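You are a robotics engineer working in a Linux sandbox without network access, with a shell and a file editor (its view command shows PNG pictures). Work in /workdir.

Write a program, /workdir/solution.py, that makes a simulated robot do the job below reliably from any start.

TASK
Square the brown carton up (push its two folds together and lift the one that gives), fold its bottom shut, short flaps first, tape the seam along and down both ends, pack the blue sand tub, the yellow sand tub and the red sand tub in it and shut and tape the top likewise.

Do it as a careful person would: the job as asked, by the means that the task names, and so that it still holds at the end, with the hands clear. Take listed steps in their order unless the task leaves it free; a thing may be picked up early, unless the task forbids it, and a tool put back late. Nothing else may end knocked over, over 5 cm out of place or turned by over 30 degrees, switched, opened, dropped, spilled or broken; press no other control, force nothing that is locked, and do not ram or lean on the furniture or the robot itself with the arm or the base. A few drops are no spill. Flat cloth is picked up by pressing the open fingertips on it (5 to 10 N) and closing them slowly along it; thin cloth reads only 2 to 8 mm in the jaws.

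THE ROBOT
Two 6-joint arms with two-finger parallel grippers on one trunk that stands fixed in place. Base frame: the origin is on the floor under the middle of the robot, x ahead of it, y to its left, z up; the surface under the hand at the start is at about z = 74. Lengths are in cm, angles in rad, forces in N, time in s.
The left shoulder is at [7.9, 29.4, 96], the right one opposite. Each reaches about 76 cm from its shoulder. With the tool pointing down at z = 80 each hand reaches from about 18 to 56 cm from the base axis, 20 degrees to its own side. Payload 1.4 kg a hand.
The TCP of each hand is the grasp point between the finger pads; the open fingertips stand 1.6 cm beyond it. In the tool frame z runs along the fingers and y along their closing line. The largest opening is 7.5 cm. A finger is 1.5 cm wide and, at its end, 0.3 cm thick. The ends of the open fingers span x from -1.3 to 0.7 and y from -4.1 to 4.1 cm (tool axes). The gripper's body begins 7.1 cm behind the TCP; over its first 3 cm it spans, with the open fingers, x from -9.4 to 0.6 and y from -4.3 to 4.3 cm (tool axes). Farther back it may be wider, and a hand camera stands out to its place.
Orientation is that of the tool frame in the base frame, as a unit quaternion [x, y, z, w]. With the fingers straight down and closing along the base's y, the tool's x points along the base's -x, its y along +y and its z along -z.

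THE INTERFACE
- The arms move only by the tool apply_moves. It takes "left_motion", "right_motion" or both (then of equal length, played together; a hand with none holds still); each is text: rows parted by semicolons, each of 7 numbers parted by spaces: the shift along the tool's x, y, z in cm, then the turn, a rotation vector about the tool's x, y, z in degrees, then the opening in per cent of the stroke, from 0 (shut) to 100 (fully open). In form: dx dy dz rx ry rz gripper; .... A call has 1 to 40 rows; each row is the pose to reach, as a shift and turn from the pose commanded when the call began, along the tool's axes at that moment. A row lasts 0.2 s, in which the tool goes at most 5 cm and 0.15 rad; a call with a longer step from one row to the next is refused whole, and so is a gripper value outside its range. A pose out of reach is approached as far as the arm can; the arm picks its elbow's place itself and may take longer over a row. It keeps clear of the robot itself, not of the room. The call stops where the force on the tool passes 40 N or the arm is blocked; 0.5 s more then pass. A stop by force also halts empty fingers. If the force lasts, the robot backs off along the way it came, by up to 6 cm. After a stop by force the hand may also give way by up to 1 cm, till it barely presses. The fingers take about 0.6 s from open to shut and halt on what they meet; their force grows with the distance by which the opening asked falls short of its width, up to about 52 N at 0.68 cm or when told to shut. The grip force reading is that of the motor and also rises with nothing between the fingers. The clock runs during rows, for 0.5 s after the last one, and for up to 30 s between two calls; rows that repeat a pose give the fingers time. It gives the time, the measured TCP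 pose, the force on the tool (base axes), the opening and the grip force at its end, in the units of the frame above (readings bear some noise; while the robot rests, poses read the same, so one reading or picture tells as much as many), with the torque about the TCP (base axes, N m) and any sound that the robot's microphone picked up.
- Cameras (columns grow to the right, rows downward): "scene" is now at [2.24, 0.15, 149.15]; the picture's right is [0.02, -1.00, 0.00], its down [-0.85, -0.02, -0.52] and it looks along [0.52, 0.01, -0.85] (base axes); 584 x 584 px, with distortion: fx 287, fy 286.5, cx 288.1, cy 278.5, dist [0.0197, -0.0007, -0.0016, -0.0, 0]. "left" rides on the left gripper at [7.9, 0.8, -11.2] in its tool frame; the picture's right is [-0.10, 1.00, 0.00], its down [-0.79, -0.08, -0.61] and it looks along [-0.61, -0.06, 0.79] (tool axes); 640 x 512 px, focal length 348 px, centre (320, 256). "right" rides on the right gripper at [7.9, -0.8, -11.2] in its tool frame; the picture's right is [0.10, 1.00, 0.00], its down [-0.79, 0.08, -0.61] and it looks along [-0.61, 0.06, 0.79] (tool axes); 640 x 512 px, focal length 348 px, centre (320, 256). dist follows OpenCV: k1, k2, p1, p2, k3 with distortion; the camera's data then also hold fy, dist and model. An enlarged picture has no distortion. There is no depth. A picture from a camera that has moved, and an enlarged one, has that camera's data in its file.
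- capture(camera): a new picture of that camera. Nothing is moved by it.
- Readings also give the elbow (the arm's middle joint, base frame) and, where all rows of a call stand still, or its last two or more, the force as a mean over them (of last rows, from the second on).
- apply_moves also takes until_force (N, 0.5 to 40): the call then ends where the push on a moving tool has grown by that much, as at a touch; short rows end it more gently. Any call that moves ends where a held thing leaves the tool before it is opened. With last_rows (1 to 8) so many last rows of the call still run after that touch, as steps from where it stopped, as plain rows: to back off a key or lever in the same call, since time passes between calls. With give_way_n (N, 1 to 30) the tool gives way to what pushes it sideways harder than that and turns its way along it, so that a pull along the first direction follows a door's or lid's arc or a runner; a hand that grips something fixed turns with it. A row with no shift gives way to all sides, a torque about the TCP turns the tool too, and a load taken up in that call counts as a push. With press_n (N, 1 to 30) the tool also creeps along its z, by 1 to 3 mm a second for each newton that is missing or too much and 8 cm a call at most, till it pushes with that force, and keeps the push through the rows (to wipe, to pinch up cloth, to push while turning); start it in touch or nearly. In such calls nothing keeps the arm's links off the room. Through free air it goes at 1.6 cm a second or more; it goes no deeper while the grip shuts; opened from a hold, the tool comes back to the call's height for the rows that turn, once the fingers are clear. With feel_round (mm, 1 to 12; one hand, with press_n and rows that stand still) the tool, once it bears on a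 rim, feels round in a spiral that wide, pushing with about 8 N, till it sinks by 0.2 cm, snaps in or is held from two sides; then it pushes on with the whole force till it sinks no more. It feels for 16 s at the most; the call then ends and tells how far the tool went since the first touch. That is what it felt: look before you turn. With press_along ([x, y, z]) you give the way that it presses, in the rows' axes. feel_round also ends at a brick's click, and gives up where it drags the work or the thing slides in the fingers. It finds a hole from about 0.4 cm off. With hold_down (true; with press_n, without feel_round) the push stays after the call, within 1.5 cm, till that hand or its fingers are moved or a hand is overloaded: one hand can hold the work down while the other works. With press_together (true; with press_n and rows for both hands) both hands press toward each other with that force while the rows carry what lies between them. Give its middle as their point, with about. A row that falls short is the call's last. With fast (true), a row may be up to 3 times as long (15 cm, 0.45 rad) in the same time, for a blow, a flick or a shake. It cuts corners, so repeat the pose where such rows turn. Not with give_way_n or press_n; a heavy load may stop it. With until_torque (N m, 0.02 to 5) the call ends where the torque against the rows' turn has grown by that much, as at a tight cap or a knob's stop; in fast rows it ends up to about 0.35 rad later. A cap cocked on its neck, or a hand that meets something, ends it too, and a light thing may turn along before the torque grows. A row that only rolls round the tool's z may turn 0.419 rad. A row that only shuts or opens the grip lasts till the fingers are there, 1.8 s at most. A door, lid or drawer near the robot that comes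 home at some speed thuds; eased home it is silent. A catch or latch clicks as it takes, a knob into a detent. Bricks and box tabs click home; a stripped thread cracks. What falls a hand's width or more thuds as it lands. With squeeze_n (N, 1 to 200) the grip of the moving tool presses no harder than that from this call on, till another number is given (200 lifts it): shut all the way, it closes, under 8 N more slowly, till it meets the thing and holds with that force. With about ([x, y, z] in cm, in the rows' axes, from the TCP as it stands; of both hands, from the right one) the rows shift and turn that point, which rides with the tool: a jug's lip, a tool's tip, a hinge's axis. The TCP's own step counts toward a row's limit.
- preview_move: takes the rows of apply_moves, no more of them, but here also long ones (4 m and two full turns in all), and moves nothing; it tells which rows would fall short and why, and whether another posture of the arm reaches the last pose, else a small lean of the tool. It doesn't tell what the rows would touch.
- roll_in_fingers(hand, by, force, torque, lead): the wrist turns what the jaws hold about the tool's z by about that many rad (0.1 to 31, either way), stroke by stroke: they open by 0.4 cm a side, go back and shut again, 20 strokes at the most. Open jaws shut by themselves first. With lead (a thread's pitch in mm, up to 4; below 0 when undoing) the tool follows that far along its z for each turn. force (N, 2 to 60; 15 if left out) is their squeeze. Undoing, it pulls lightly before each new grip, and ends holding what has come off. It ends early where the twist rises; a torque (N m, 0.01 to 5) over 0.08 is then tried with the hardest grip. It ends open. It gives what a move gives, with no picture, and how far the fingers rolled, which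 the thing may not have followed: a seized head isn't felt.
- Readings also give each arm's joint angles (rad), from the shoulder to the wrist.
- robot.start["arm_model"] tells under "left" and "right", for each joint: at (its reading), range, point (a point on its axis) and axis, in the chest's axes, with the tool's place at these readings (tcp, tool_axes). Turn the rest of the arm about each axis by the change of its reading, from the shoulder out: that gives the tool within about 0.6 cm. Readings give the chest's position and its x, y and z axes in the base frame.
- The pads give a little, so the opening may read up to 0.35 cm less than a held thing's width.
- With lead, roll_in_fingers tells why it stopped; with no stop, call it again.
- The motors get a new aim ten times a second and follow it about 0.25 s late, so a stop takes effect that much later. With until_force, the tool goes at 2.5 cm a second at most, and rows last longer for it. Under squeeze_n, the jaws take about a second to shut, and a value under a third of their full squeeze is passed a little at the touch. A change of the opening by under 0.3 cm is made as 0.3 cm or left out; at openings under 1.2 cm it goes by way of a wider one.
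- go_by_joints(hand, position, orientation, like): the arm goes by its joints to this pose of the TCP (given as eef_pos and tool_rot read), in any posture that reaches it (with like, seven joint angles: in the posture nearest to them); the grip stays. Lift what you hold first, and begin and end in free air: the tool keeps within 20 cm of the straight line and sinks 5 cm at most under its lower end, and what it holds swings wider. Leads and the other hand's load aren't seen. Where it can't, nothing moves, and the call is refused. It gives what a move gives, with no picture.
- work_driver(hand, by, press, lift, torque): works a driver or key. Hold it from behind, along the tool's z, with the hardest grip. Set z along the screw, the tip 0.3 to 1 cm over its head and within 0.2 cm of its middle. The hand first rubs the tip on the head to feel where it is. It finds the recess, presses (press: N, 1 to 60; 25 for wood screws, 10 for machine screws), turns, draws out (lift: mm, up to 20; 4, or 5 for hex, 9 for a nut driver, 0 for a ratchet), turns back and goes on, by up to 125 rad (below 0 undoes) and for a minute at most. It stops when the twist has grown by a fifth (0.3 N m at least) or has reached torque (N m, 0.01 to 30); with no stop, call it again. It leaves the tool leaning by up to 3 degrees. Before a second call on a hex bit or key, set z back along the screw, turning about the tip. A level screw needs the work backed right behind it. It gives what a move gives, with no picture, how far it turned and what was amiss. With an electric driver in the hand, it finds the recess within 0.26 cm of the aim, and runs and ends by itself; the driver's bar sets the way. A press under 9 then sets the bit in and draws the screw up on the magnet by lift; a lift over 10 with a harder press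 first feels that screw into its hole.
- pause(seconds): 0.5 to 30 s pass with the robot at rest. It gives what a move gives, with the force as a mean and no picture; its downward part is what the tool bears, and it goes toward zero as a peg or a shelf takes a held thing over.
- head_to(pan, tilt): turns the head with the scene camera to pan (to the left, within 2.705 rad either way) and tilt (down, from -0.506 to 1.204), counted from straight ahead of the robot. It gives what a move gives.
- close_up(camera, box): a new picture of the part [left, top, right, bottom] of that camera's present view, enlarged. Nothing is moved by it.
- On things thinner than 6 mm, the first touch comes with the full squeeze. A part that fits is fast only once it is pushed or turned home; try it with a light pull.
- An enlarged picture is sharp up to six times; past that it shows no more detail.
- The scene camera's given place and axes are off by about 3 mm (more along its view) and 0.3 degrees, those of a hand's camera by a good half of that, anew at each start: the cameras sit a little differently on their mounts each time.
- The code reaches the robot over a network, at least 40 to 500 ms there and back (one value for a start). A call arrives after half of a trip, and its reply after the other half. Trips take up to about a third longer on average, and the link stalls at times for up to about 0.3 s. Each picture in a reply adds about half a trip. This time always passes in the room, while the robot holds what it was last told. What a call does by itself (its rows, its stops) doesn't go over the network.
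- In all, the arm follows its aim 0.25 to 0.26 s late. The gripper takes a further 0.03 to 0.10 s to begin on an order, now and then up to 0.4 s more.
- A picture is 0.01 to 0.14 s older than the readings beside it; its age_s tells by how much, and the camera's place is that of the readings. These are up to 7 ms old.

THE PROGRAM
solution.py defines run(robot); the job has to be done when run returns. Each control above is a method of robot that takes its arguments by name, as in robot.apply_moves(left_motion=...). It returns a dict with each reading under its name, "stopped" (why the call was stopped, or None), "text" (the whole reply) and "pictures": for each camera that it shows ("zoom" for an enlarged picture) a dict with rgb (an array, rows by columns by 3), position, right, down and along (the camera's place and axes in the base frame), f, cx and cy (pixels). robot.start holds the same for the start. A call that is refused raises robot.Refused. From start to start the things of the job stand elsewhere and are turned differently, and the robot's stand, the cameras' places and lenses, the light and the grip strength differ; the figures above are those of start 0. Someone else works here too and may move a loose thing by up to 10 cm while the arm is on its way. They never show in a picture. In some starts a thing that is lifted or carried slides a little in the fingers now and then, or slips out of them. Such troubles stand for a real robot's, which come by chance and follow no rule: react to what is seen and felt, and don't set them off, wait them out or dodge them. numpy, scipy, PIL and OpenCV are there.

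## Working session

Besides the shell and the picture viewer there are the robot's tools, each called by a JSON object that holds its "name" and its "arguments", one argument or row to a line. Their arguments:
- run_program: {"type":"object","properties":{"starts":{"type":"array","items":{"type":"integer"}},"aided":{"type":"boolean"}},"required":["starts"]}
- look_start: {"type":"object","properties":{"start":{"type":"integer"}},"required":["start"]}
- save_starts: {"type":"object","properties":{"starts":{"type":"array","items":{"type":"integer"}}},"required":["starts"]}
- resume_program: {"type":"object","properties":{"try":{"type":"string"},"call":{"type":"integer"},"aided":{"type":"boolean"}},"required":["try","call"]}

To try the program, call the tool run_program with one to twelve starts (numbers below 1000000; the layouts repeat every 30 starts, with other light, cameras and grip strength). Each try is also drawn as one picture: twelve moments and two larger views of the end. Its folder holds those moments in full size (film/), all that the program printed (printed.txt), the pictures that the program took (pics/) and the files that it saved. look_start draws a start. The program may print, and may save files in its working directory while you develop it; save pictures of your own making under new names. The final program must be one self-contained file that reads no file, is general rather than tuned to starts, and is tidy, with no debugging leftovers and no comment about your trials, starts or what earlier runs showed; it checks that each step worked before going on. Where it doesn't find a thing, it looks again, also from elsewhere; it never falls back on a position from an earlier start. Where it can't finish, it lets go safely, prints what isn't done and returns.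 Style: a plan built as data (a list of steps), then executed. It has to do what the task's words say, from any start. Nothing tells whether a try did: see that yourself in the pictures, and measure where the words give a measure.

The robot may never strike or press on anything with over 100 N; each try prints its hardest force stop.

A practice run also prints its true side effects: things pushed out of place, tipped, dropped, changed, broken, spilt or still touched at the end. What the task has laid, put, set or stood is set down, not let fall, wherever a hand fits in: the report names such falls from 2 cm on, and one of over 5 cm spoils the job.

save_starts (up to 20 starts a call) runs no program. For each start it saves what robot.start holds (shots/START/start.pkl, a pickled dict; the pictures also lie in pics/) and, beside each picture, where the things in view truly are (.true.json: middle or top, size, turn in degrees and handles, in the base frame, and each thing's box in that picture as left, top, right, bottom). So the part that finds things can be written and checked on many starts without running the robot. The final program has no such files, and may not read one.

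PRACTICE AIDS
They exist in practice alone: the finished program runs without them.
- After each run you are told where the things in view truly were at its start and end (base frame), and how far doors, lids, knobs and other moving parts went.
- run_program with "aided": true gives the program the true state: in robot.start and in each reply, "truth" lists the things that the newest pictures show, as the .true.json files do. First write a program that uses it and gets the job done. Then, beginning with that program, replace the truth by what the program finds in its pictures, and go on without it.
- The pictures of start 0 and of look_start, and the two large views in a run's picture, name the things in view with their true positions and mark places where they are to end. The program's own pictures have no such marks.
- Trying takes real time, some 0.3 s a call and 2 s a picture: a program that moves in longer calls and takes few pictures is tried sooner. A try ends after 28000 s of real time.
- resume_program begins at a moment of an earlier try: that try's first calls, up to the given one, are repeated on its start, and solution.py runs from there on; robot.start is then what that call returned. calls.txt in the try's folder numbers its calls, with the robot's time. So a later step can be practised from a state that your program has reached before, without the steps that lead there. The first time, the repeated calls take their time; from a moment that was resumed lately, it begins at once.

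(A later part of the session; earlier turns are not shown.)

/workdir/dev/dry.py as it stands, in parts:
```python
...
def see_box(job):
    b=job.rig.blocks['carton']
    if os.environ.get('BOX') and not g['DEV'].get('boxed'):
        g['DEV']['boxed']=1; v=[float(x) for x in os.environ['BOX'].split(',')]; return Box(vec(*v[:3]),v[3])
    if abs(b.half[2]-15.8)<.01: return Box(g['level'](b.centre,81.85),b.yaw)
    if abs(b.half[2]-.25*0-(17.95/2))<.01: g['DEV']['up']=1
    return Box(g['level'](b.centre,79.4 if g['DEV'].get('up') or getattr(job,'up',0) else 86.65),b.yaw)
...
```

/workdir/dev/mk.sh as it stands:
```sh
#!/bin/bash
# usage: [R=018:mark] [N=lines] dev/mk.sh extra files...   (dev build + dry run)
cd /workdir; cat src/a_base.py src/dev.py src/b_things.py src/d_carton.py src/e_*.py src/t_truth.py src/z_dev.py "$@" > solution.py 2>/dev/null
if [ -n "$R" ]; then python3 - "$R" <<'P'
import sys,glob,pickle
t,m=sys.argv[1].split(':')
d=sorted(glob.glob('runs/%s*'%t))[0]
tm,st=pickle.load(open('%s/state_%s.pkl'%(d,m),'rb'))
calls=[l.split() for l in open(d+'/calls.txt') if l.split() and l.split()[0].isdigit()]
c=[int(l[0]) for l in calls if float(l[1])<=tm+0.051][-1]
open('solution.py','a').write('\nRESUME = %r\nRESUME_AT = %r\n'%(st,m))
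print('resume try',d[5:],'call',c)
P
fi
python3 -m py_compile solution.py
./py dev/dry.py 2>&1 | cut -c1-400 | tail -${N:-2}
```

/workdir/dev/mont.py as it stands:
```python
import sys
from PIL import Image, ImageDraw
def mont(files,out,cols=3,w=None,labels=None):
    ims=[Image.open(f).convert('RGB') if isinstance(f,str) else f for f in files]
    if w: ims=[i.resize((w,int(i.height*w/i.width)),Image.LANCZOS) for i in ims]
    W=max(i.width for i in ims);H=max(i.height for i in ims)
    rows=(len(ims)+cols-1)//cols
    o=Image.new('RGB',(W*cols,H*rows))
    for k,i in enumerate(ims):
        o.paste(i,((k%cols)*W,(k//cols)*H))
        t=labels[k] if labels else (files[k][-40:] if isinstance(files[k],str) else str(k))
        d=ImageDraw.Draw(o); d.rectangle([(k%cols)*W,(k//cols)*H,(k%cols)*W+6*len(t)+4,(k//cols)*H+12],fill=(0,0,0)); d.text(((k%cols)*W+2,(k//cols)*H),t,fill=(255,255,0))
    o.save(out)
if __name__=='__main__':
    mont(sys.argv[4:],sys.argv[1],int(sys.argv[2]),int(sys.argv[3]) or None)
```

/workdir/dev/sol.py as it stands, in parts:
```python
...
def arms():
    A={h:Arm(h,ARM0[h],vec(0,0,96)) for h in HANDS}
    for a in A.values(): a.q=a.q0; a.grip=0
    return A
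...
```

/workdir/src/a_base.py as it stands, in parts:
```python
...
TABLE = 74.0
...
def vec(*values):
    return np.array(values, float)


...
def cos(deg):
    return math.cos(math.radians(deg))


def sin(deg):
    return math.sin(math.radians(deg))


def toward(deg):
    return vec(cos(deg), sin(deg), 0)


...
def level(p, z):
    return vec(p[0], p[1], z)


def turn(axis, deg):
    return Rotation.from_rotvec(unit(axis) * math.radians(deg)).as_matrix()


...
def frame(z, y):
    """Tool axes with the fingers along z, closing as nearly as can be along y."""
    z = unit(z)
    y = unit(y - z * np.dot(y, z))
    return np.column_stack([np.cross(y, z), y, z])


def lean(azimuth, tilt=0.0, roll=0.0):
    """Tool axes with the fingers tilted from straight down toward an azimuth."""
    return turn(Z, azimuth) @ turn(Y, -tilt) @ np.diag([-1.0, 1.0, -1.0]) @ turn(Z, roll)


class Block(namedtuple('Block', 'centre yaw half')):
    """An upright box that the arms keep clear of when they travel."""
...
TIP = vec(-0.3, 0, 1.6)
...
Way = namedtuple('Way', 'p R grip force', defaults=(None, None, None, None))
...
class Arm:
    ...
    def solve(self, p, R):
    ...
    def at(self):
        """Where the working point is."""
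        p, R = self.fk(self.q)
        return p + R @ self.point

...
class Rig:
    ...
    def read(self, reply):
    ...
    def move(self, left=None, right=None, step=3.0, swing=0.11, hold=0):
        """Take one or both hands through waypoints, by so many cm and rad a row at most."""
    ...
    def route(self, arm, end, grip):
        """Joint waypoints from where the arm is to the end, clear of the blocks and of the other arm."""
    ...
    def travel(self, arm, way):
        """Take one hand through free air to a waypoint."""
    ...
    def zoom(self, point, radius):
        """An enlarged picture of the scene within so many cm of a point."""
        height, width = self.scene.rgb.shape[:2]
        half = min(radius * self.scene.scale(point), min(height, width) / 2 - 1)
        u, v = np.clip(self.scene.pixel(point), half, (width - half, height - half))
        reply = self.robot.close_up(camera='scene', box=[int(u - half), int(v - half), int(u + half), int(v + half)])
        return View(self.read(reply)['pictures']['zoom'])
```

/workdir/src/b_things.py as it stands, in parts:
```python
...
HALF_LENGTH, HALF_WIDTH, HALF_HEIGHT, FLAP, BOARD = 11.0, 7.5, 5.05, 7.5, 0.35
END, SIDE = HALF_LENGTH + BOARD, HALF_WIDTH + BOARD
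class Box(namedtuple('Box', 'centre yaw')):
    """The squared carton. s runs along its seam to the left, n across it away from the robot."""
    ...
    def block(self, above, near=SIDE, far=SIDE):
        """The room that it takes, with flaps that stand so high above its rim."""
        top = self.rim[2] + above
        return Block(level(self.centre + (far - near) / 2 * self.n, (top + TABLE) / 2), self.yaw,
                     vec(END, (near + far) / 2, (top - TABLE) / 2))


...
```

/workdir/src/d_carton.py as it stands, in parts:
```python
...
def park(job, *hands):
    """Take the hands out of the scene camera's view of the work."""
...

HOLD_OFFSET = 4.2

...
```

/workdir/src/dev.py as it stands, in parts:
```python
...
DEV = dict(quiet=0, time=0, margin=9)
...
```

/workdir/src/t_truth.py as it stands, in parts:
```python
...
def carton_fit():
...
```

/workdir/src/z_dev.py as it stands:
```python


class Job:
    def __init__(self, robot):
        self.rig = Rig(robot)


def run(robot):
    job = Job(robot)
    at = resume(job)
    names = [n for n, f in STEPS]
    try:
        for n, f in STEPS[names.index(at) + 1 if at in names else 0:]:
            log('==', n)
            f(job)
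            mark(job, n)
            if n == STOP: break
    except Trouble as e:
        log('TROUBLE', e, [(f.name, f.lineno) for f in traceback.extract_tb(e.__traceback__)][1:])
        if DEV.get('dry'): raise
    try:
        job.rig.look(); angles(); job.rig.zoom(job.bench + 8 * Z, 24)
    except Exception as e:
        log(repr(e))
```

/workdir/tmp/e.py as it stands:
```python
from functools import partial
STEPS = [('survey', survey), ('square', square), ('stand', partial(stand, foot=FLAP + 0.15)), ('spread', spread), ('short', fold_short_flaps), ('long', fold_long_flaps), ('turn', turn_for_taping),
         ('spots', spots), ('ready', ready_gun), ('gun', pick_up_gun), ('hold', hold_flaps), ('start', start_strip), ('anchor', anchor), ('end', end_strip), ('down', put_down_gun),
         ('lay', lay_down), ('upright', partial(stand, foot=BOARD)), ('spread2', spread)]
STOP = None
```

```bash
cd /workdir && cat dev/dry.py dev/z.sh dev/corners.sh dev/sol.py; cat tmp/x.py | head -80; ls runs | tail -20
```

```text
import sys,os,pickle,time,traceback
import numpy as np
from scipy.spatial.transform import Rotation as Rot
os.makedirs('/tmp/dry',exist_ok=True); os.chdir('/tmp/dry')
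g={'__name__':'lib'}; exec(compile(open('/workdir/solution.py').read(),'solution.py','exec'),g)
HANDS=g['HANDS']; vec=g['vec']; Z=g['Z']; Box=g['Box']
class Fake:
    class Refused(Exception): pass
    def __init__(s):
        s.start=pickle.load(open('/workdir/shots/28/start.pkl','rb'))
        s.now=dict(s.start); s.now['stopped']=None; s.now['text']=''
        s.kin={h:g['Arm'](h,s.start['arm_model'][h],vec(0,0,96)) for h in HANDS}
        s.q={h:s.kin[h].q0.copy() for h in HANDS}
        s.cmd={h:s.kin[h].chain(s.q[h])[:2] for h in HANDS}
        s.gap=99; s.rows={h:[] for h in HANDS}; s.true={}
    def put(s,h,p,R,q):
        s.q[h]=q; s.cmd[h]=(p,R); s.now[h+'_eef_pos']=p; s.now[h+'_tool_rot']=Rot.from_matrix(R).as_quat(); s.now[h+'_joint angles']=np.insert(q,2,0)
    def apply_moves(s,**k):
        rows={h:[np.array(r.split(),float) for r in k[h+'_motion'].split(';')] for h in HANDS if h+'_motion' in k}
        base=dict(s.cmd); n=len(next(iter(rows.values()))); arms=g['DEV']['rig'].arms; worst=99
        for i in range(n):
            for h in rows:
                r=rows[h][i]; p0,R0=base[h]; prev=s.cmd[h]
                p=p0+R0@r[:3]; R=R0@Rot.from_rotvec(np.radians(r[3:6])).as_matrix()
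                assert np.linalg.norm(p-prev[0])<=5.001 and np.linalg.norm(g['rotvec'](prev[1].T@R))<=.1501,'step'
                s.put(h,p,R,s.kin[h].ik(p,R,s.q[h])[0]); s.now[h+'_width']=round(max(r[6]*.075,g['DEV'].get('width',{}).get(h,0)),2)
            if s.rows:
                for h in rows: s.true[h]=s.rows[h].pop(0)
            a,b=[arms[h].balls(s.true.get(h,s.q[h])) for h in HANDS]
            Dm=np.linalg.norm(a[:,None,:3]-b[None,:,:3],axis=2)-a[:,None,3]-b[None,:,3]
            if Dm.min()<worst: worst=Dm.min(); pair=tuple(int(t) for t in np.unravel_index(Dm.argmin(),Dm.shape))
        for h in rows:
            p,R=s.kin[h].chain(s.true[h])[:2]; s.now[h+'_eef_pos']=p; s.now[h+'_tool_rot']=Rot.from_matrix(R).as_quat(); s.now[h+'_joint angles']=np.insert(s.true[h],2,0)
        if worst<3: print('   arms gap %.1f'%worst,'%d/%d'%pair)
        s.gap=min(s.gap,worst)
        s.now['time']+=n*.2+.5
        return dict(s.now,text='')
    def pause(s,seconds): s.now['time']+=seconds; return dict(s.now)
    def capture(s,camera): return dict(s.now,pictures={camera:s.start['pictures'][camera]})
    def close_up(s,camera,box): return dict(s.now,pictures={'zoom':s.start['pictures'][camera]})
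    def head_to(s,**k): return dict(s.now)
r=Fake()
dr=g['dev_row']
g['dev_row']=lambda a,q,m:(dr(a,q,m),r.rows[a.name].append(q))
if 'RESUME' in g:
    st=pickle.loads(g['RESUME'])
    for h in HANDS:
        a=st['arms'][h]; r.put(h,*a['command'],r.kin[h].ik(*a['command'],a['q'])[0])
    r.start=dict(r.now,pictures=r.start['pictures'])
def see_box(job):
    b=job.rig.blocks['carton']
    if os.environ.get('BOX') and not g['DEV'].get('boxed'):
        g['DEV']['boxed']=1; v=[float(x) for x in os.environ['BOX'].split(',')]; return Box(vec(*v[:3]),v[3])
    if abs(b.half[2]-15.8)<.01: return Box(g['level'](b.centre,81.85),b.yaw)
    if abs(b.half[2]-.25*0-(17.95/2))<.01: g['DEV']['up']=1
    return Box(g['level'](b.centre,79.4 if g['DEV'].get('up') or getattr(job,'up',0) else 86.65),b.yaw)
LAY=pickle.load(open('/workdir/dev/layouts.pkl','rb'))[int(os.environ.get('L',28))]
D=vec(*LAY['d'],0)
g.update(see_room=lambda job:(35+D[0],g['Block'](vec(*LAY['tray'][:2],74),LAY['tray'][2],vec(9.5,9.5,4.6))),see_flat=lambda job:job.flat,see_box=see_box,
  see_gun=lambda job:getattr(job,'gun',None) or g['Gun'](vec(59.7,-53.6,76.9)+D,0),angles=lambda:0,mark=lambda j,n:print('   margin %.2f'%g['DEV']['margin'],g['DEV']['margin_q'] if g['DEV']['margin']<.12 else '') or g['DEV'].update(margin=9),
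  see_tub=lambda job,c:vec(*LAY['tubs'][c]))
if 'Seam' in g:
    real=g['Seam'].roller
    def roller(m):
        a,u=real(m); F=m.arm.force; fs=F@m.s; E=2*g['END']
        if fs>2: return (-1.2,u) if u<.4 else (1.0,1.2)
        if F[2]<-2: return (a,1.2) if a<E+.4 else (E+1.2,-1.5)
        if fs<-2: return E+1.2,u
        return a,u
    g['Seam'].roller=roller
g['DEV']['dry']=True
t=time.time()
try: g['run'](r); print('DRY OK arms gap %.1f'%r.gap,'time',round(r.now['time']),'cpu %.1f'%(time.time()-t))
except Exception as e: print('DRY FAIL',repr(e),[(f.name,f.lineno) for f in traceback.extract_tb(e.__traceback__)][1:])
#!/bin/bash
cd /workdir; D=$(ls -d runs/* | tail -1); echo $D; date; cut -c1-${2:-200} $D/log.txt | tail -${1:-80}
./py dev/mont.py tmp/m.png ${3:-4} ${4:-400} $D/pics/*zoom.png
#!/bin/bash
# dry-run solution.py (built without R) on the corner layouts
cd /workdir; printf '%s\n' ${@:-28 14 23 17 8 25 27 0} | xargs -P2 -I{} bash -c 'echo "L={}: $(L={} ./py dev/dry.py 2>&1 | grep -v "^t[0-9]\|^TROUBLE" | awk -f dev/corners.awk | tr "\n" " " | cut -c1-700)"'
import sys,pickle,itertools
g={'__name__':'lib'}
exec(compile(open('/workdir/solution.py').read(),'solution.py','exec'),g)
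globals().update({k:v for k,v in g.items() if not k.startswith('__')})
np.set_printoptions(precision=2,suppress=True,linewidth=200)
def arms():
    A={h:Arm(h,ARM0[h],vec(0,0,96)) for h in HANDS}
    for a in A.values(): a.q=a.q0; a.grip=0
    return A
def cloud(b,long=0,short=90):
    P=[]
    for i,t,w,a in ((b.n,b.s,10.7,long),(-b.n,b.s,10.7,long),(b.s,b.n,7.2,short),(-b.s,b.n,7.2,short)):
        for x in np.linspace(-w,w,15):
            P+=[on_flap(b,i,a,r,0)+x*t for r in (0,2,4,6,7.5)]+[on_flap(b,i,0,r,0)+x*t for r in (-2.5,-5,-8)]
    return np.c_[P,np.full(len(P),0.2)]

def felt(arm):
    qc = arm.ik(*arm.command, arm.q, true=False)[0]
    A = np.column_stack([arm.sag(arm.q, e) - arm.sag(arm.q, 0 * e) for e in np.eye(3)])
    W = np.sqrt(JOINT_STIFFNESS)
    return np.linalg.lstsq(A * W[:, None], (arm.q - qc) * W, rcond=None)[0]


def test(job):
    rig = job.rig; arm = rig.right
    box = job.box = see_box(job); s, n = box.s, box.n
    rig.blocks['carton'] = box.block(0.5)
    rig.left.point = TIP
    spot = box.rim + 5 * s + 4.5 * n
    rig.travel(rig.left, Way(spot + 3.5 * Z, lean(box.yaw - 210, 60, -35), 0))
    rig.move(left=Way(spot), step=1.5); rig.move(left=Way(rig.left.at(), force=-13 * Z))
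    az = box.yaw - 90; zc = unit(-0.5 * s - 0.85 * Z + 0.18 * n)
    for name, R, point, grip, z in (('end', lean(az, 60, 0), vec(-1.3, 0, 1.6), 0, 1), 
                                 ('camera edge', frame(zc, np.cross(zc, n)), vec(.7, 0, 1.6), 0, 2),
                                 ('outer 30', lean(az, 30, 90), vec(0, 0, 1.6), 0, 2), ('outer 60', lean(az, 60, 90), vec(0, 0, 1.6), 0, 2), ('pad', lean(az, 30, 90), vec(0, 0, 1.6), 100, 3.5)):
        if grip:
            point = point - np.sign(R[:, 1] @ n) * vec(0, 3.75, 0)
        arm.point = point
        p = box.centre - SIDE * n - 6.5 * s + z * Z
        if arm.solve(p - R @ point, R)[1] < 0.05: log('skip', name); continue
        rig.travel(arm, Way(p - 4 * n + Z, R, grip))
        DEV['quiet'] = 1
        rig.move(right=[Way(p - 1.5 * n), Way(p), Way(force=3.5 * n)], step=1.5, hold=1)
        out = []
        for d in (3, -3):
            rig.move(right=Way(p + d * s), step=0.8)
            f = felt(arm); out.append('moved %.1f F s %.2f n %.2f z %.2f' % ((arm.at() - p) @ s, f @ s, f @ n, f[2]))
        log(name, out); carton_fit()
        rig.move(right=[Way(p), Way(force=NO_PUSH), Way(p - 4 * n + Z)], step=1.5)
STEPS = [('down', None), ('test', test)]
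STOP = None
032_start28
033_start28
034_start28
035_start28
036_start28
037_start28
038_start28
039_start28
040_start28
041_start28
042_start28
043_start28
044_start28
045_start28
046_start28
047_start28
048_start28
049_start28
050_start28
051_start28
```

```bash
cd /workdir && python3 - <<'P'
s=open('src/d_carton.py').read()
i=s.index('HOLD_OFFSET = 4.2')
s=s[:i]+'''HOLD_OFFSET = 4.5
TAPING_YAW = 131


def against_end(inward, n, splay, pitch):
    """Tool axes that put a finger's rough back on an end wall; the pitch is counted from straight down toward n."""
    return frame(sin(splay) * inward + cos(splay) * (sin(pitch) * n - cos(pitch) * Z), np.cross(Z, n))


def carry(job, route, axes, squeeze):
    """Squeeze the carton's end walls between the two shut hands and take it along a route.

    The route lists the middle between the hands, the yaw and the hands' pitch; axes gives both tools' axes for these two.
    """
    rig = job.rig
    rig.left.point = rig.right.point = TIP

    def hands(middle, yaw, pitch, gap=0.0, push=0.0, back=0.0):
        return [Way(middle + (END + 0.5 + gap) * out - back * R[:, 2], R, 0, -push * out)
                for out, R in zip((toward(yaw), -toward(yaw)), axes(yaw, pitch))]

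    def go(*poses, **pace):
        rig.move(*map(list, zip(*poses)), **pace)

    def away(middle, yaw, pitch):
        return hands(middle, yaw, np.clip(pitch, 15, 50), 2.2, 0, 5)

    for arm, way in zip(rig.arms.values(), away(*route[0])):
        rig.travel(arm, way)
    go(hands(*route[0], 2.2), hands(*route[0]), hands(*route[0], 0, squeeze), step=1.5, hold=2)
    carton_fit(); rig.zoom(route[0][0], 22)  #DEV
    for a, b in zip(route, route[1:]):
        count = max(1, int(max(abs(b[1] - a[1]), abs(b[2] - a[2])) / 8))
        go(*[hands(*(x + (y - x) * k / count for x, y in zip(a, b)), 0, squeeze) for k in range(1, count + 1)], step=1.2, swing=0.08)
        carton_fit()  #DEV
    rig.zoom(route[-1][0], 22)  #DEV
    go(hands(*route[-1]), hands(*route[-1], 2.2), away(*route[-1]), step=2)


def swivel(job, spot, yaw, above):
    """Slide and turn the carton on the table."""
    def axes(yaw, pitch):
        s = toward(yaw)
        return lean(yaw - 170, 45, -90), turn(s, -pitch) @ frame(sin(9) * s - cos(9) * Z, toward(yaw - 90))

    box = see_box(job)
    job.rig.blocks['carton'] = box.block(above)
    goal = Box(level(spot, box.centre[2]), yaw)
    carry(job, [(b.centre - 3 * b.n + Z, b.yaw, np.interp(b.yaw, (90, TAPING_YAW), (35, 55))) for b in (box, goal)], axes, 5)
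    job.rig.blocks['carton'] = goal.block(above)
    park(job)


def turn_for_taping(job):
    """Turn the carton so that the arms work on opposite sides of its seam."""
    swivel(job, job.taping, TAPING_YAW, 5.5)


def turn_back(job):
    swivel(job, job.bench + 2 * X, 90, 0.5)


def lay_down(job):
    """Tip the taped carton over onto a long wall, with its open top toward the robot.

    It is held beside the slippery tape and off its middle, so that its own weight helps it round.
    """
    def axes(yaw, pitch):
        s, n = toward(yaw), toward(yaw - 90)
        return against_end(-s, n, LSPLAY, pitch + LP), against_end(s, n, RSPLAY, pitch)

    box = see_box(job)
    job.rig.blocks['carton'] = box.block(0.5)
    goal = vec(max(51, job.bench[0] + 1), job.bench[1], TABLE + SIDE)
    start, end = box.centre - HOLD_OFFSET * box.n - Z, goal + HOLD_OFFSET * Z - X
    high = level(end - 5 * X, 92.5)
    carry(job, [(start, box.yaw, 58), (start + 4 * Z, box.yaw, 42), (high, 90, 20), (high - Z - X, 90, 5),
                (end - 6 * X + 4 * Z, 90, -5), (end - 3 * X + 2.4 * Z, 90, -5), (end, 90, -2)], axes, 5)
    job.rig.blocks['carton'] = Block(level(goal, TABLE), 90, vec(12, 12.6, 15.8))
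    park(job)


LSPLAY, LP, RSPLAY = 50, -5, 32
'''
open('src/d_carton.py','w').write(s)
s=open('tmp/e.py').read()
s=s.replace("('lay', lay_down)","('back', turn_back), ('lay', lay_down)")
open('tmp/e.py','w').write(s)
P
R=043:down N=50 BOX=49.4,-20.5,86.65,132 dev/mk.sh tmp/e.py
```

```text
resume try 043_start28 call 144
== back
t7 l (35.0 -9.9 91.2) e(0.0 0.0 -0.0) w0.0 
t11 r (54.3 -36.1 90.8) e(0.0 0.0 -0.0) w0.0 
t14 l (39.2 -13.7 87.7) e(0.0 0.0 0.0) F(3.3 -3.7 0.0)lag(1.4 -1.2 3.0) w0.0 r (55.1 -31.3 87.7) e(0.0 0.0 -0.0) F(-3.3 3.7 0.0)lag(-1.6 2.0 -0.1) w0.0 
t17 l (45.0 -8.7 87.7) e(0.0 0.0 0.0) F(-0.0 -5.0 0.0)lag(-0.5 -1.8 1.5) w0.0 r (45.0 -32.4 87.7) e(0.0 0.0 -0.0) F(0.0 5.0 0.0)lag(-0.8 2.4 0.1) w0.0 
t20 l (44.4 -3.0 91.2) e(0.0 0.0 0.0) w0.0 r (42.2 -35.3 91.7) e(0.0 0.0 -0.0) w0.0 
t25 l (22.0 42.0 97.0) e(0.0 0.0 -0.0) w0.0 
t27 r (20.0 -50.0 97.0) e(0.0 0.0 0.0) w0.0 
   margin 0.27 
== lay
t33 l (41.2 -2.6 87.9) e(0.0 0.0 0.0) w0.0 
t36 r (40.3 -37.2 88.4) e(0.0 0.0 -0.0) w0.0 
t39 l (43.5 -8.7 85.7) e(0.0 0.0 0.0) F(-0.0 -5.0 0.0)lag(-1.0 -1.7 1.7) w0.0 r (43.5 -32.4 85.7) e(0.0 0.0 -0.0) F(0.0 5.0 0.0)lag(-1.1 2.3 0.0) w0.0 
t40 l (43.5 -8.7 89.7) e(0.0 0.0 0.0) F(-0.0 -5.0 0.0)lag(-0.8 -1.7 1.6) w0.0 r (43.5 -32.4 89.7) e(0.0 0.0 -0.0) F(0.0 5.0 0.0)lag(-0.9 2.3 0.3) w0.0 
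t42 l (45.0 -8.7 92.5) e(0.0 0.0 0.0) F(-0.0 -5.0 0.0)lag(-0.6 -1.6 1.3) w0.0 r (45.0 -32.3 92.5) e(0.0 0.0 -0.0) F(0.0 5.0 0.0)lag(-0.6 2.3 0.6) w0.0 
t44 l (44.0 -8.7 91.5) e(0.0 0.0 0.0) F(-0.0 -5.0 0.0)lag(-0.5 -1.5 1.1) w0.0 r (44.0 -32.4 91.5) e(0.0 0.0 -0.0) F(0.0 5.0 0.0)lag(-0.4 2.2 0.8) w0.0 
t45 l (44.0 -8.7 90.3) e(0.0 0.0 0.0) F(-0.0 -5.0 0.0)lag(-0.5 -1.4 1.0) w0.0 r (44.0 -32.4 90.3) e(0.0 0.0 -0.0) F(0.0 5.0 0.0)lag(-0.2 2.2 0.8) w0.0 
t46 l (47.0 -8.7 88.8) e(0.0 0.0 0.0) F(-0.0 -5.0 0.0)lag(-0.6 -1.6 1.0) w0.0 r (47.0 -32.4 88.8) e(0.0 0.0 -0.0) F(0.0 5.0 0.0)lag(0.2 2.2 0.6) w0.0 
t47 l (50.0 -8.7 86.3) e(0.0 0.0 0.0) F(-0.0 -5.0 0.0)lag(-0.7 -1.7 1.0) w0.0 r (50.0 -32.4 86.3) e(0.0 0.0 -0.0) F(0.0 5.0 0.0)lag(-0.2 2.4 0.8) w0.0 
UNREACHABLE right [ 50.  -34.6  86.4] [-0.3   1.15  0.57  1.54  1.02 -0.28] -0.046
TROUBLE the right hand cannot reach its place [('lay_down', 784), ('carry', 744), ('go', 730), ('move', 294), ('commands', 310)]
DRY FAIL Trouble('the right hand cannot reach its place') [('run', 1085), ('lay_down', 784), ('carry', 744), ('go', 730), ('move', 294), ('commands', 310)]
```

```bash
cd /workdir && cat > tmp/s.py <<'P'
exec(open('/workdir/dev/sol.py').read())
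A=arms()
def m(h,p,R): 
    a=A[h]; return a.solve(p-R@TIP,R)[1]
for h,sg,ys in (('right',1,(-28,-32.5,-37)),('left',-1,(-2,-7,-11))):
  for sign in (1,-1):
    for splay in (25,32,40,50):
        row=[]
        for x,z,pitch in ((41,85.6,58),(44,85.6,58),(44,85.6,45),(45,92.5,20),(44,90.3,10),(44,90.3,0),(47,86.3,10),(47,86.3,0),(50,86.3,15),(50,86.3,5),(50,86.3,-5)):
            R=against_end(sg*Y,X,splay,pitch)@turn(Z,0 if sign==1 else 180)
            row.append(min(m(h,vec(x,y,z),R) for y in ys))
        print(h,sign,splay,np.round(row,2))
P
./py tmp/s.py
```

```text
right 1 25 [ 0.35  0.46  0.68  0.47  0.33  0.08  0.41  0.12  0.47  0.15 -0.21]
right 1 32 [ 0.41  0.52  0.68  0.38  0.25  0.    0.32  0.03  0.37  0.03 -0.29]
right 1 40 [ 0.41  0.43  0.56  0.25  0.12 -0.11  0.19 -0.11  0.22 -0.23 -0.46]
right 1 50 [ 0.31  0.31  0.44  0.02 -0.06 -0.46 -0.04 -0.35 -0.05 -0.44 -0.53]
right -1 25 [-0.65 -0.68 -0.54 -0.72 -0.76 -0.78 -0.77 -0.8  -0.77 -0.8  -0.82]
right -1 32 [-0.54 -0.58 -0.45 -0.61 -0.64 -0.67 -0.66 -0.69 -0.66 -0.7  -0.71]
right -1 40 [-0.4  -0.44 -0.4  -0.47 -0.5  -0.54 -0.53 -0.56 -0.53 -0.56 -0.59]
right -1 50 [-0.26 -0.34 -0.31 -0.37 -0.39 -0.43 -0.42 -0.46 -0.44 -0.47 -0.5 ]
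left 1 25 [ 0.72  0.81  0.99  0.69  0.52 -0.05  0.52 -0.1   0.34 -0.15 -0.28]
left 1 32 [ 0.67  0.77  0.94  0.87  0.73  0.42  0.75 -0.02  0.73 -0.08 -0.2 ]
left 1 40 [ 0.64  0.74  0.9   1.06  0.94  0.7   0.96  0.67  0.94  0.5  -0.12]
left 1 50 [0.61 0.68 0.88 0.89 0.82 0.75 0.81 0.74 0.83 0.77 0.39]
left -1 25 [-1.22 -1.2  -1.08 -1.54 -1.64 -1.67 -1.61 -1.64 -1.54 -1.6  -1.6 ]
left -1 32 [-1.11 -1.09 -0.98 -1.42 -1.53 -1.57 -1.5  -1.54 -1.43 -1.49 -1.5 ]
left -1 40 [-0.98 -0.96 -1.03 -1.28 -1.39 -1.43 -1.36 -1.4  -1.29 -1.36 -1.37]
left -1 50 [-1.13 -1.12 -1.22 -1.37 -1.42 -1.46 -1.39 -1.43 -1.35 -1.39 -1.42]
```

```bash
cd /workdir && python3 - <<'P'
s=open('src/d_carton.py').read()
s=s.replace("against_end(-s, n, LSPLAY, pitch + LP), against_end(s, n, RSPLAY, pitch)","against_end(-s, n, 50, 1.25 * pitch - 15), against_end(s, n, 32, pitch)")
s=s.replace("""[(start, box.yaw, 58), (start + 4 * Z, box.yaw, 42), (high, 90, 20), (high - Z - X, 90, 5),
                (end - 6 * X + 4 * Z, 90, -5), (end - 3 * X + 2.4 * Z, 90, -5), (end, 90, -2)]""","""[(start, box.yaw, 62), (start + 4 * Z, box.yaw, 46), (high, 90, 25), (high - Z - X, 90, 10),
                (end - 6 * X + 4 * Z, 90, 6), (end - 3 * X + 2.4 * Z, 90, 8), (end, 90, 10)]""")
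s=s.replace("\n\nLSPLAY, LP, RSPLAY = 50, -5, 32\n","")
open('src/d_carton.py','w').write(s)
P
R=043:down N=30 BOX=49.4,-20.5,86.65,132 dev/mk.sh tmp/e.py | grep -v '^t[0-9]'
```

```text
resume try 043_start28 call 144
   margin 0.32 
== upright
   margin 0.14 
== spread2
   arms gap 2.7 7/2
   margin 0.38 
DRY OK arms gap 2.7 time 113 cpu 1.7
```

{"name": "resume_program", "arguments": {
  "try": "043_start28",
  "call": 144,
  "aided": true
}}

```text
start 28: the program ran to its end; ended at 607 s after 51 calls; force stops 0; side effects: none; picture: runs/052_start28/film.png
truly, at the start (base frame, cm): brown carton middle [51.5, -16.0, 74.2], turned -90.0 degrees; blue sand tub middle [49.5, 13.7, 76.5], turned -109.0 degrees; brown carton inside top [47.0, -16.0, 81.8], turned -90.0 degrees; yellow sand tub middle [52.3, 4.3, 76.5], turned -71.0 degrees; red sand tub middle [58.5, 12.0, 76.5], turned -102.0 degrees; brown carton left bottom flap middle [43.0, -12.5, 74.8], turned to 0.0 degrees (shut 90.0, open 0.0); brown carton front bottom flap middle [42.6, -16.0, 74.2], turned to 0.0 degrees (shut 90.0, open 0.0); brown carton back bottom flap middle [42.6, -31.0, 75.1], turned to 0.0 degrees (shut 90.0, open 0.0); brown carton left wall middle [51.5, -12.5, 74.8], turned to 2.0 degrees (shut 90.0, open 0.0); brown carton back wall middle [51.5, -31.0, 75.1], turned to 178.0 degrees (shut 90.0, open 0.0); brown carton left top flap middle [60.0, -12.5, 74.8], turned to 0.0 degrees (shut 90.0, open 0.0); brown carton front top flap middle [60.4, -16.0, 74.2], turned to 0.0 degrees (shut 90.0, open 0.0); folded yellow t-shirt middle [51.8, 35.8, 77.1], turned -89.0 degrees; folded yellow t-shirt middle [52.9, 35.1, 75.0], turned -91.0 degrees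; brown carton back top flap middle [60.4, -31.0, 75.1], turned to 0.0 degrees (shut 90.0, open 0.0); order tray middle [53.5, 9.0, 74.6], turned -90.0 degrees
truly, at the end (base frame, cm): brown carton middle [53.3, -20.0, 79.2], turned -93.0 degrees; blue sand tub middle [49.5, 13.7, 76.5], turned -109.0 degrees; yellow sand tub middle [52.3, 4.3, 76.5], turned -71.0 degrees; red sand tub middle [58.5, 12.0, 76.5], turned -102.0 degrees; brown carton right top flap middle [45.0, -31.0, 87.7], turned to -0.0 degrees (shut 90.0, open 0.0); brown carton back top flap middle [37.2, -19.5, 88.1], turned to -11.0 degrees (shut 90.0, open 0.0); brown carton right wall middle [45.0, -31.0, 79.2], turned to 88.9 degrees (shut 90.0, open 0.0); folded yellow t-shirt middle [51.8, 35.8, 77.1], turned -89.0 degrees; red tape gun middle [51.1, -47.5, 76.9], turned 52.0 degrees; folded yellow t-shirt middle [52.9, 35.1, 75.0], turned -91.0 degrees; brown carton back wall middle [37.9, -19.5, 79.2], turned to 91.1 degrees (shut 90.0, open 0.0); brown carton right bottom flap middle [45.2, -27.1, 74.6], turned to 89.8 degrees (shut 90.0, open 0.0)
truly, parts that move: brown carton left bottom flap turns from 90 (shut) to 0 (open) degrees: 0 at the start, 0 to 90 on the way, 89.8 at the end; brown carton front bottom flap turns from 90 (shut) to 0 (open) degrees: 0 at the start, 0 to 90.3 on the way, 90.1 at the end; brown carton back bottom flap turns from 90 (shut) to 0 (open) degrees: 0 at the start, 0 to 90.3 on the way, 90.1 at the end; brown carton left wall turns from 90 (shut) to 0 (open) degrees: 2 at the start, 2 to 88.9 on the way, 88.9 at the end; brown carton back wall turns from 90 (shut) to 0 (open) degrees: 178 at the start, 91.1 to 178 on the way, 91.1 at the end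; brown carton left top flap turns from 90 (shut) to 0 (open) degrees: 0 at the start, 0 to 0 on the way, 0 at the end; brown carton front top flap turns from 90 (shut) to 0 (open) degrees: 0 at the start, -19.1 to 24.7 on the way, -1.7 at the end; brown carton back top flap turns from 90 (shut) to 0 (open) degrees: 0 at the start, -34.5 to 1.2 on the way, -11 at the end
```

```bash
cd /workdir && dev/z.sh 70 170 4 330 | grep -v 'w0.0 $'
```

```text
runs/052_start28
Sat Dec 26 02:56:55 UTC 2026
== back
   CARTON (49.4 -20.5 86.6) yaw 132 roll -0 pitch -180 a 89 cost 0.02 7
   ANG fbf=90 ftf=1 lbf=90 lw=89 rbf=91 rw=89 [43.6, -25.6, 86.6] -48.0 90
   CARTON (49.2 -20.1 86.7) yaw 133 roll 0 pitch 180 a 89 cost 0.02 11
   CARTON (48.7 -19.2 86.6) yaw 99 roll 1 pitch -180 a 89 cost 25.40 11
MARK back 506.3
== lay
   CARTON (48.8 -19.6 86.6) yaw 95 roll 0 pitch 180 a 89 cost 0.01 7
   ANG Bbf=90 fbf=90 ftf=1 rbf=91 rtf=-0 rw=89 [41.1, -20.1, 86.6] -85.0 90
   CARTON (48.8 -19.3 86.6) yaw 95 roll -0 pitch 180 a 89 cost 0.02 11
   CARTON (48.6 -19.3 88.7) yaw 94 roll -2 pitch -162 a 89 cost 0.03 11
   CARTON (41.3 -19.1 81.9) yaw 91 roll -0 pitch -90 a 89 cost 0.03 11
   CARTON (41.3 -19.1 81.9) yaw 91 roll -0 pitch -90 a 89 cost 0.03 11
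   CARTON (41.3 -19.1 81.9) yaw 91 roll -0 pitch -90 a 89 cost 0.03 11
   CARTON (41.3 -19.1 81.9) yaw 91 roll -0 pitch -90 a 89 cost 0.03 11
   CARTON (43.1 -19.0 82.8) yaw 91 roll -0 pitch -77 a 89 cost 0.03 11
MARK lay 544.6
== upright
   CARTON (44.4 -20.3 81.8) yaw 116 roll -0 pitch -90 a 89 cost 0.02 8
   ANG Btf=1 Bw=91 fbf=90 ftf=1 ltf=0 rtf=-0 rw=89 [44.4, -20.2, 89.5] -64.0 180
t549 r (33.6 -31.2 93.5) e(-0.1 -0.2 0.1) w7.5 
t550 r (37.8 -29.1 92.3) e(-0.2 0.0 -0.2) w7.5 
t552 r (37.8 -29.1 92.3) e(0.5 0.1 1.2) w0.3 
t555 r (41.0 -25.5 99.6) e(-0.2 -0.2 -0.2) w0.2 
t559 r (51.4 -25.5 89.4) e(-0.2 0.6 1.2) w0.2 
t560 r (51.4 -25.5 89.4) e(-0.0 0.1 0.5) w4.5 
t562 r (48.8 -25.5 94.9) e(0.0 0.1 -0.3) w4.5 
t566 r (20.0 -50.0 97.0) e(0.1 0.2 -0.3) w4.5 
MARK upright 566.2
== spread2
   CARTON (45.2 -19.6 79.3) yaw 87 roll 0 pitch -0 a 89 cost 0.02 7
   ANG Btf=1 Bw=91 ftf=8 rbf=90 rtf=-0 rw=89 [52.9, -19.9, 79.2] -93.0 90
t574 l (35.8 -12.6 96.1) e(0.3 0.2 0.1) w3.8 
t577 l (37.9 -12.8 90.3) e(0.1 0.1 0.2) w0.2 
t593 l (36.0 -12.7 95.1) e(0.0 0.1 -0.3) w3.8 
t600 l (22.0 42.0 97.0) e(0.1 -0.0 0.1) w3.8 
MARK spread2 605.6
   ANG Btf=-11 Bw=91 fbf=90 ftf=-2 lbf=90 ltf=0 lw=89 rbf=90 rtf=-0 rw=89 [53.3, -20.0, 79.2] -93.0 90
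```

View /workdir/tmp/m.png

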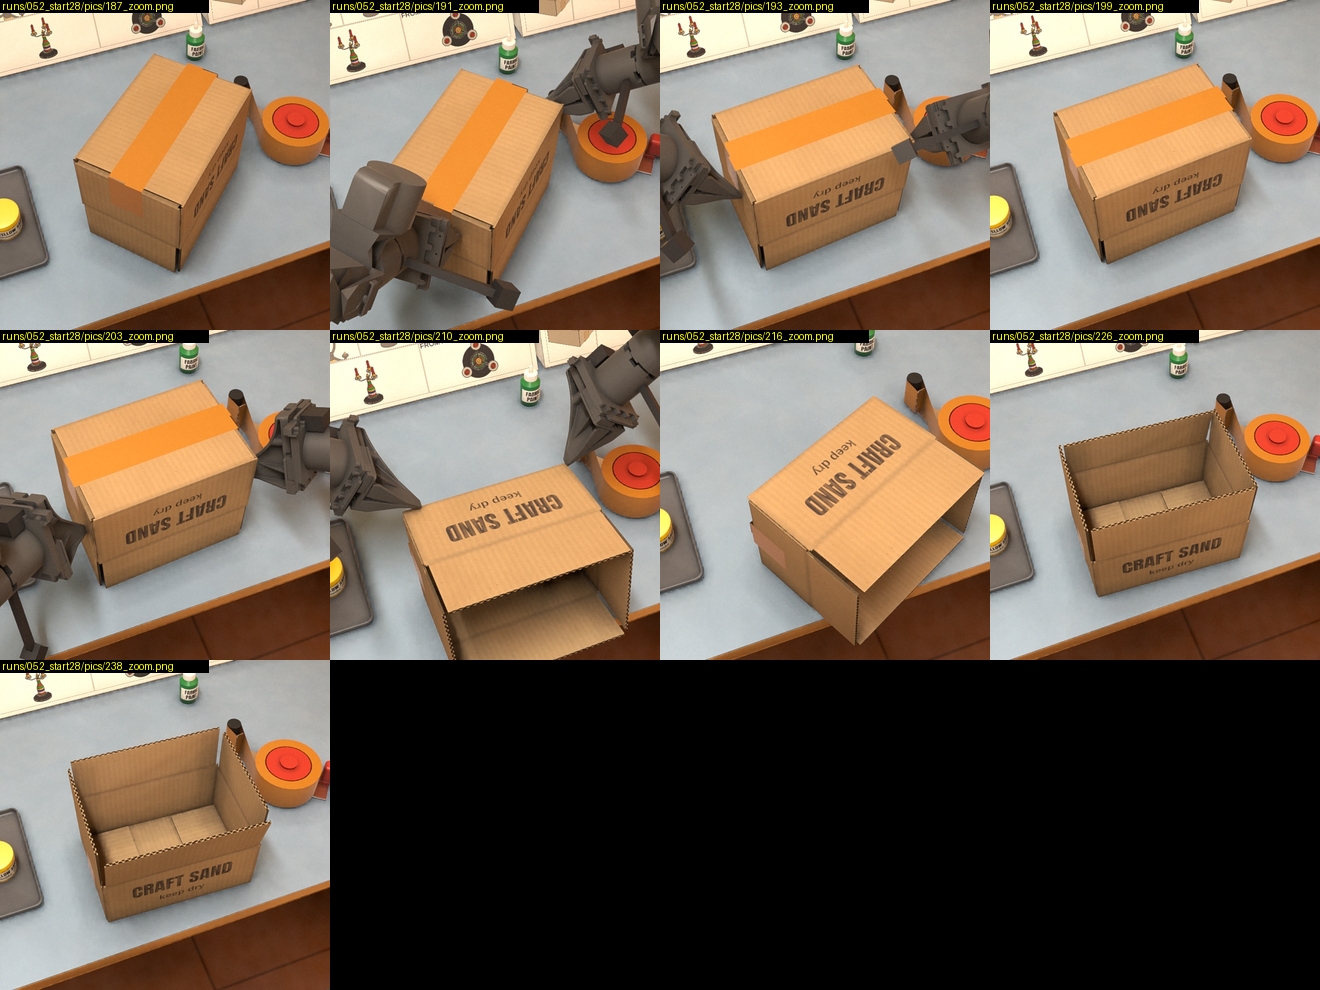

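```bash
cd /workdir && sed -n '/== lay/,/MARK lay/p' runs/052_start28/log.txt | cut -c1-220; ls runs/052_start28/film; ./py dev/mont.py tmp/m.png 2 600 runs/052_start28/pics/203_zoom.png runs/052_start28/pics/210_zoom.png
```

```text
== lay
   CARTON (48.8 -19.6 86.6) yaw 95 roll 0 pitch 180 a 89 cost 0.01 7
   ANG Bbf=90 fbf=90 ftf=1 rbf=91 rtf=-0 rw=89 [41.1, -20.1, 86.6] -85.0 90
t513 l (40.4 -2.4 87.8) e(0.1 -0.1 0.2) w0.0 
t517 r (42.6 -36.9 88.4) e(0.1 0.0 0.2) w0.0 
t520 l (43.3 -8.2 85.6) e(-0.2 -0.7 0.9) F(0.4 -5.0 0.0)lag(-0.6 -1.1 1.0) w0.0 r (45.4 -31.8 85.6) e(-0.4 0.7 -0.1) F(-0.4 5.0 0.0)lag(-0.9 1.7 0.1) w0.0 
   CARTON (48.8 -19.3 86.6) yaw 95 roll -0 pitch 180 a 89 cost 0.02 11
t523 l (43.3 -8.2 89.6) e(-0.1 -0.6 0.2) F(0.4 -5.0 0.0)lag(-0.5 -1.1 1.7) w0.0 r (45.4 -31.8 89.6) e(-0.7 0.8 -0.2) F(-0.4 5.0 0.0)lag(-0.5 1.6 0.4) w0.0 
   CARTON (48.6 -19.3 88.7) yaw 94 roll -2 pitch -162 a 89 cost 0.03 11
t525 l (45.0 -8.7 92.5) e(-0.5 -1.5 1.4) F(-0.0 -5.0 0.0)lag(-0.0 -0.2 -0.1) w0.0 r (45.0 -32.4 92.5) e(-0.7 2.0 0.5) F(0.0 5.0 0.0)lag(-0.1 0.3 0.2) w0.0 
   CARTON (41.3 -19.1 81.9) yaw 91 roll -0 pitch -90 a 89 cost 0.03 11
t527 l (44.0 -8.7 91.5) e(-0.5 -1.6 1.2) F(-0.0 -5.0 0.0)lag(0.2 0.0 -0.1) w0.0 r (44.0 -32.4 91.5) e(-0.4 2.2 1.0) F(0.0 5.0 0.0)lag(-0.1 0.1 -0.2) w0.0 
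   CARTON (41.3 -19.1 81.9) yaw 91 roll -0 pitch -90 a 89 cost 0.03 11
t528 l (44.0 -8.7 90.3) e(-0.5 -1.7 1.1) F(-0.0 -5.0 0.0)lag(0.1 0.2 -0.1) w0.0 r (44.0 -32.3 90.3) e(-0.4 2.4 0.9) F(0.0 5.0 0.0)lag(-0.1 -0.1 -0.1) w0.0 
   CARTON (41.3 -19.1 81.9) yaw 91 roll -0 pitch -90 a 89 cost 0.03 11
t530 l (47.0 -8.7 88.8) e(-0.4 -1.9 1.2) F(-0.0 -5.0 0.0)lag(-0.1 0.2 -0.2) w0.0 r (47.0 -32.3 88.8) e(-0.2 2.2 1.0) F(0.0 5.0 0.0)lag(-0.2 0.3 -0.2) w0.0 
   CARTON (41.3 -19.1 81.9) yaw 91 roll -0 pitch -90 a 89 cost 0.03 11
t531 l (50.0 -8.7 86.3) e(0.0 -2.1 3.3) F(-0.0 -5.0 0.0)lag(-0.5 0.2 -2.2) w0.0 r (50.0 -32.3 86.3) e(0.2 2.3 2.9) F(0.0 5.0 0.0)lag(-0.5 0.3 -2.2) w0.0 
   CARTON (43.1 -19.0 82.8) yaw 91 roll -0 pitch -77 a 89 cost 0.03 11
t534 l (49.8 -2.6 89.6) e(-0.1 -0.1 0.1) w0.0 r (48.9 -37.2 90.4) e(0.0 -0.1 -0.4) w0.0 
t540 l (22.0 42.0 97.0) e(0.3 0.1 -0.1) w0.0 
t545 r (20.0 -50.0 97.0) e(0.2 0.1 -0.1) w0.0 
MARK lay 544.6
00_469s.png
01_474s.png
02_474s.png
03_503s.png
04_507s.png
05_534s.png
06_534s.png
07_545s.png
08_566s.png
09_600s.png
10_606s.png
11_607s.png
```

View /workdir/tmp/m.png

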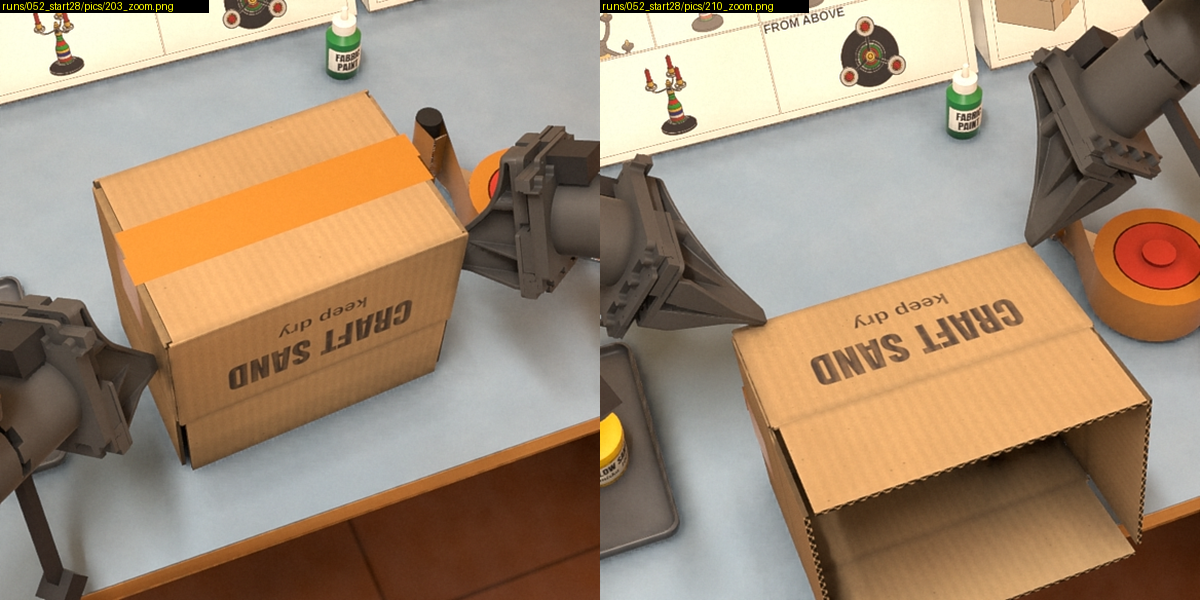

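```bash
cd /workdir && python3 - <<'P'
s=open('src/d_carton.py').read()
s=s.replace("""    def hands(middle, yaw, pitch, gap=0.0, push=0.0, back=0.0):
        return [Way(middle + (END + 0.5 + gap) * out - back * R[:, 2], R, 0, -push * out)
                for out, R in zip((toward(yaw), -toward(yaw)), axes(yaw, pitch))]
""","""    walls = [END + 0.2, END + 0.2]

    def hands(middle, yaw, pitch, gap=0.0, push=0.0, back=0.0):
        return [Way(middle + (wall + gap) * out - back * R[:, 2], R, 0, -push * out)
                for wall, out, R in zip(walls, (toward(yaw), -toward(yaw)), axes(yaw, pitch))]
""")
s=s.replace("""    go(hands(*route[0], 2.2), hands(*route[0]), hands(*route[0], 0, squeeze), step=1.5, hold=2)
""","""    go(hands(*route[0], 2.2), hands(*route[0]), hands(*route[0], 0, squeeze), step=1.5, hold=2)
    walls[:] = [abs((arm.at() - route[0][0]) @ toward(route[0][1])) for arm in rig.arms.values()]
    go(hands(*route[0], 0, squeeze))
""")
s=s.replace("2.2, 0, 5)","2.5, 0, 5)").replace("hands(*route[0], 2.2)","hands(*route[0], 2.5)").replace("hands(*route[-1], 2.2)","hands(*route[-1], 2.5)")
i=s.index('def lay_down')
s=s[:i]+'''def lay_down(job):
    """Tilt the taped carton onto its far edge, draw that edge nearer, and ease the carton over onto a long wall."""
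    def axes(yaw, pitch):
        s, n = toward(yaw), toward(yaw - 90)
        return against_end(-s, n, 50, pitch), against_end(s, n, 35, pitch)

    def tilted(edge, yaw, angle, press=0.0):
        lever = turn(toward(yaw), angle) @ ((HALF_HEIGHT + FLAP - 1) * Z - (SIDE + 3) * toward(yaw - 90))
        return edge + lever - press * Z, yaw, 58 - 0.35 * angle

    box = see_box(job)
    job.rig.blocks['carton'] = box.block(0.5)
    first, last = level(box.centre + SIDE * box.n, TABLE), vec(max(39, job.edge + 3), job.bench[1], TABLE)
    carry(job, [tilted(first, box.yaw, 0), tilted(first, box.yaw, 18), tilted(last, 90, 22)]
          + [tilted(last, 90, angle, 0.7) for angle in (35, 48, 60, 72, 82)] + [tilted(last, 90, 90, 0.3)], axes, 5)
    job.rig.blocks['carton'] = Block(last + (HALF_HEIGHT + FLAP) * X, 90, vec(12, 12.6, 15.8))
    park(job)
'''
s=s.replace("HOLD_OFFSET = 4.5\n","")
open('src/d_carton.py','w').write(s)
P
R=052:back N=30 BOX=48.8,-19.6,86.65,95 dev/mk.sh tmp/e.py | grep -v '^t[0-9]'
```

```text
resume try 052_start28 call 156
   margin 0.38 
== upright
   margin 0.15 
== spread2
   arms gap 2.7 7/2
   margin 0.38 
DRY OK arms gap 2.7 time 90 cpu 1.3
```

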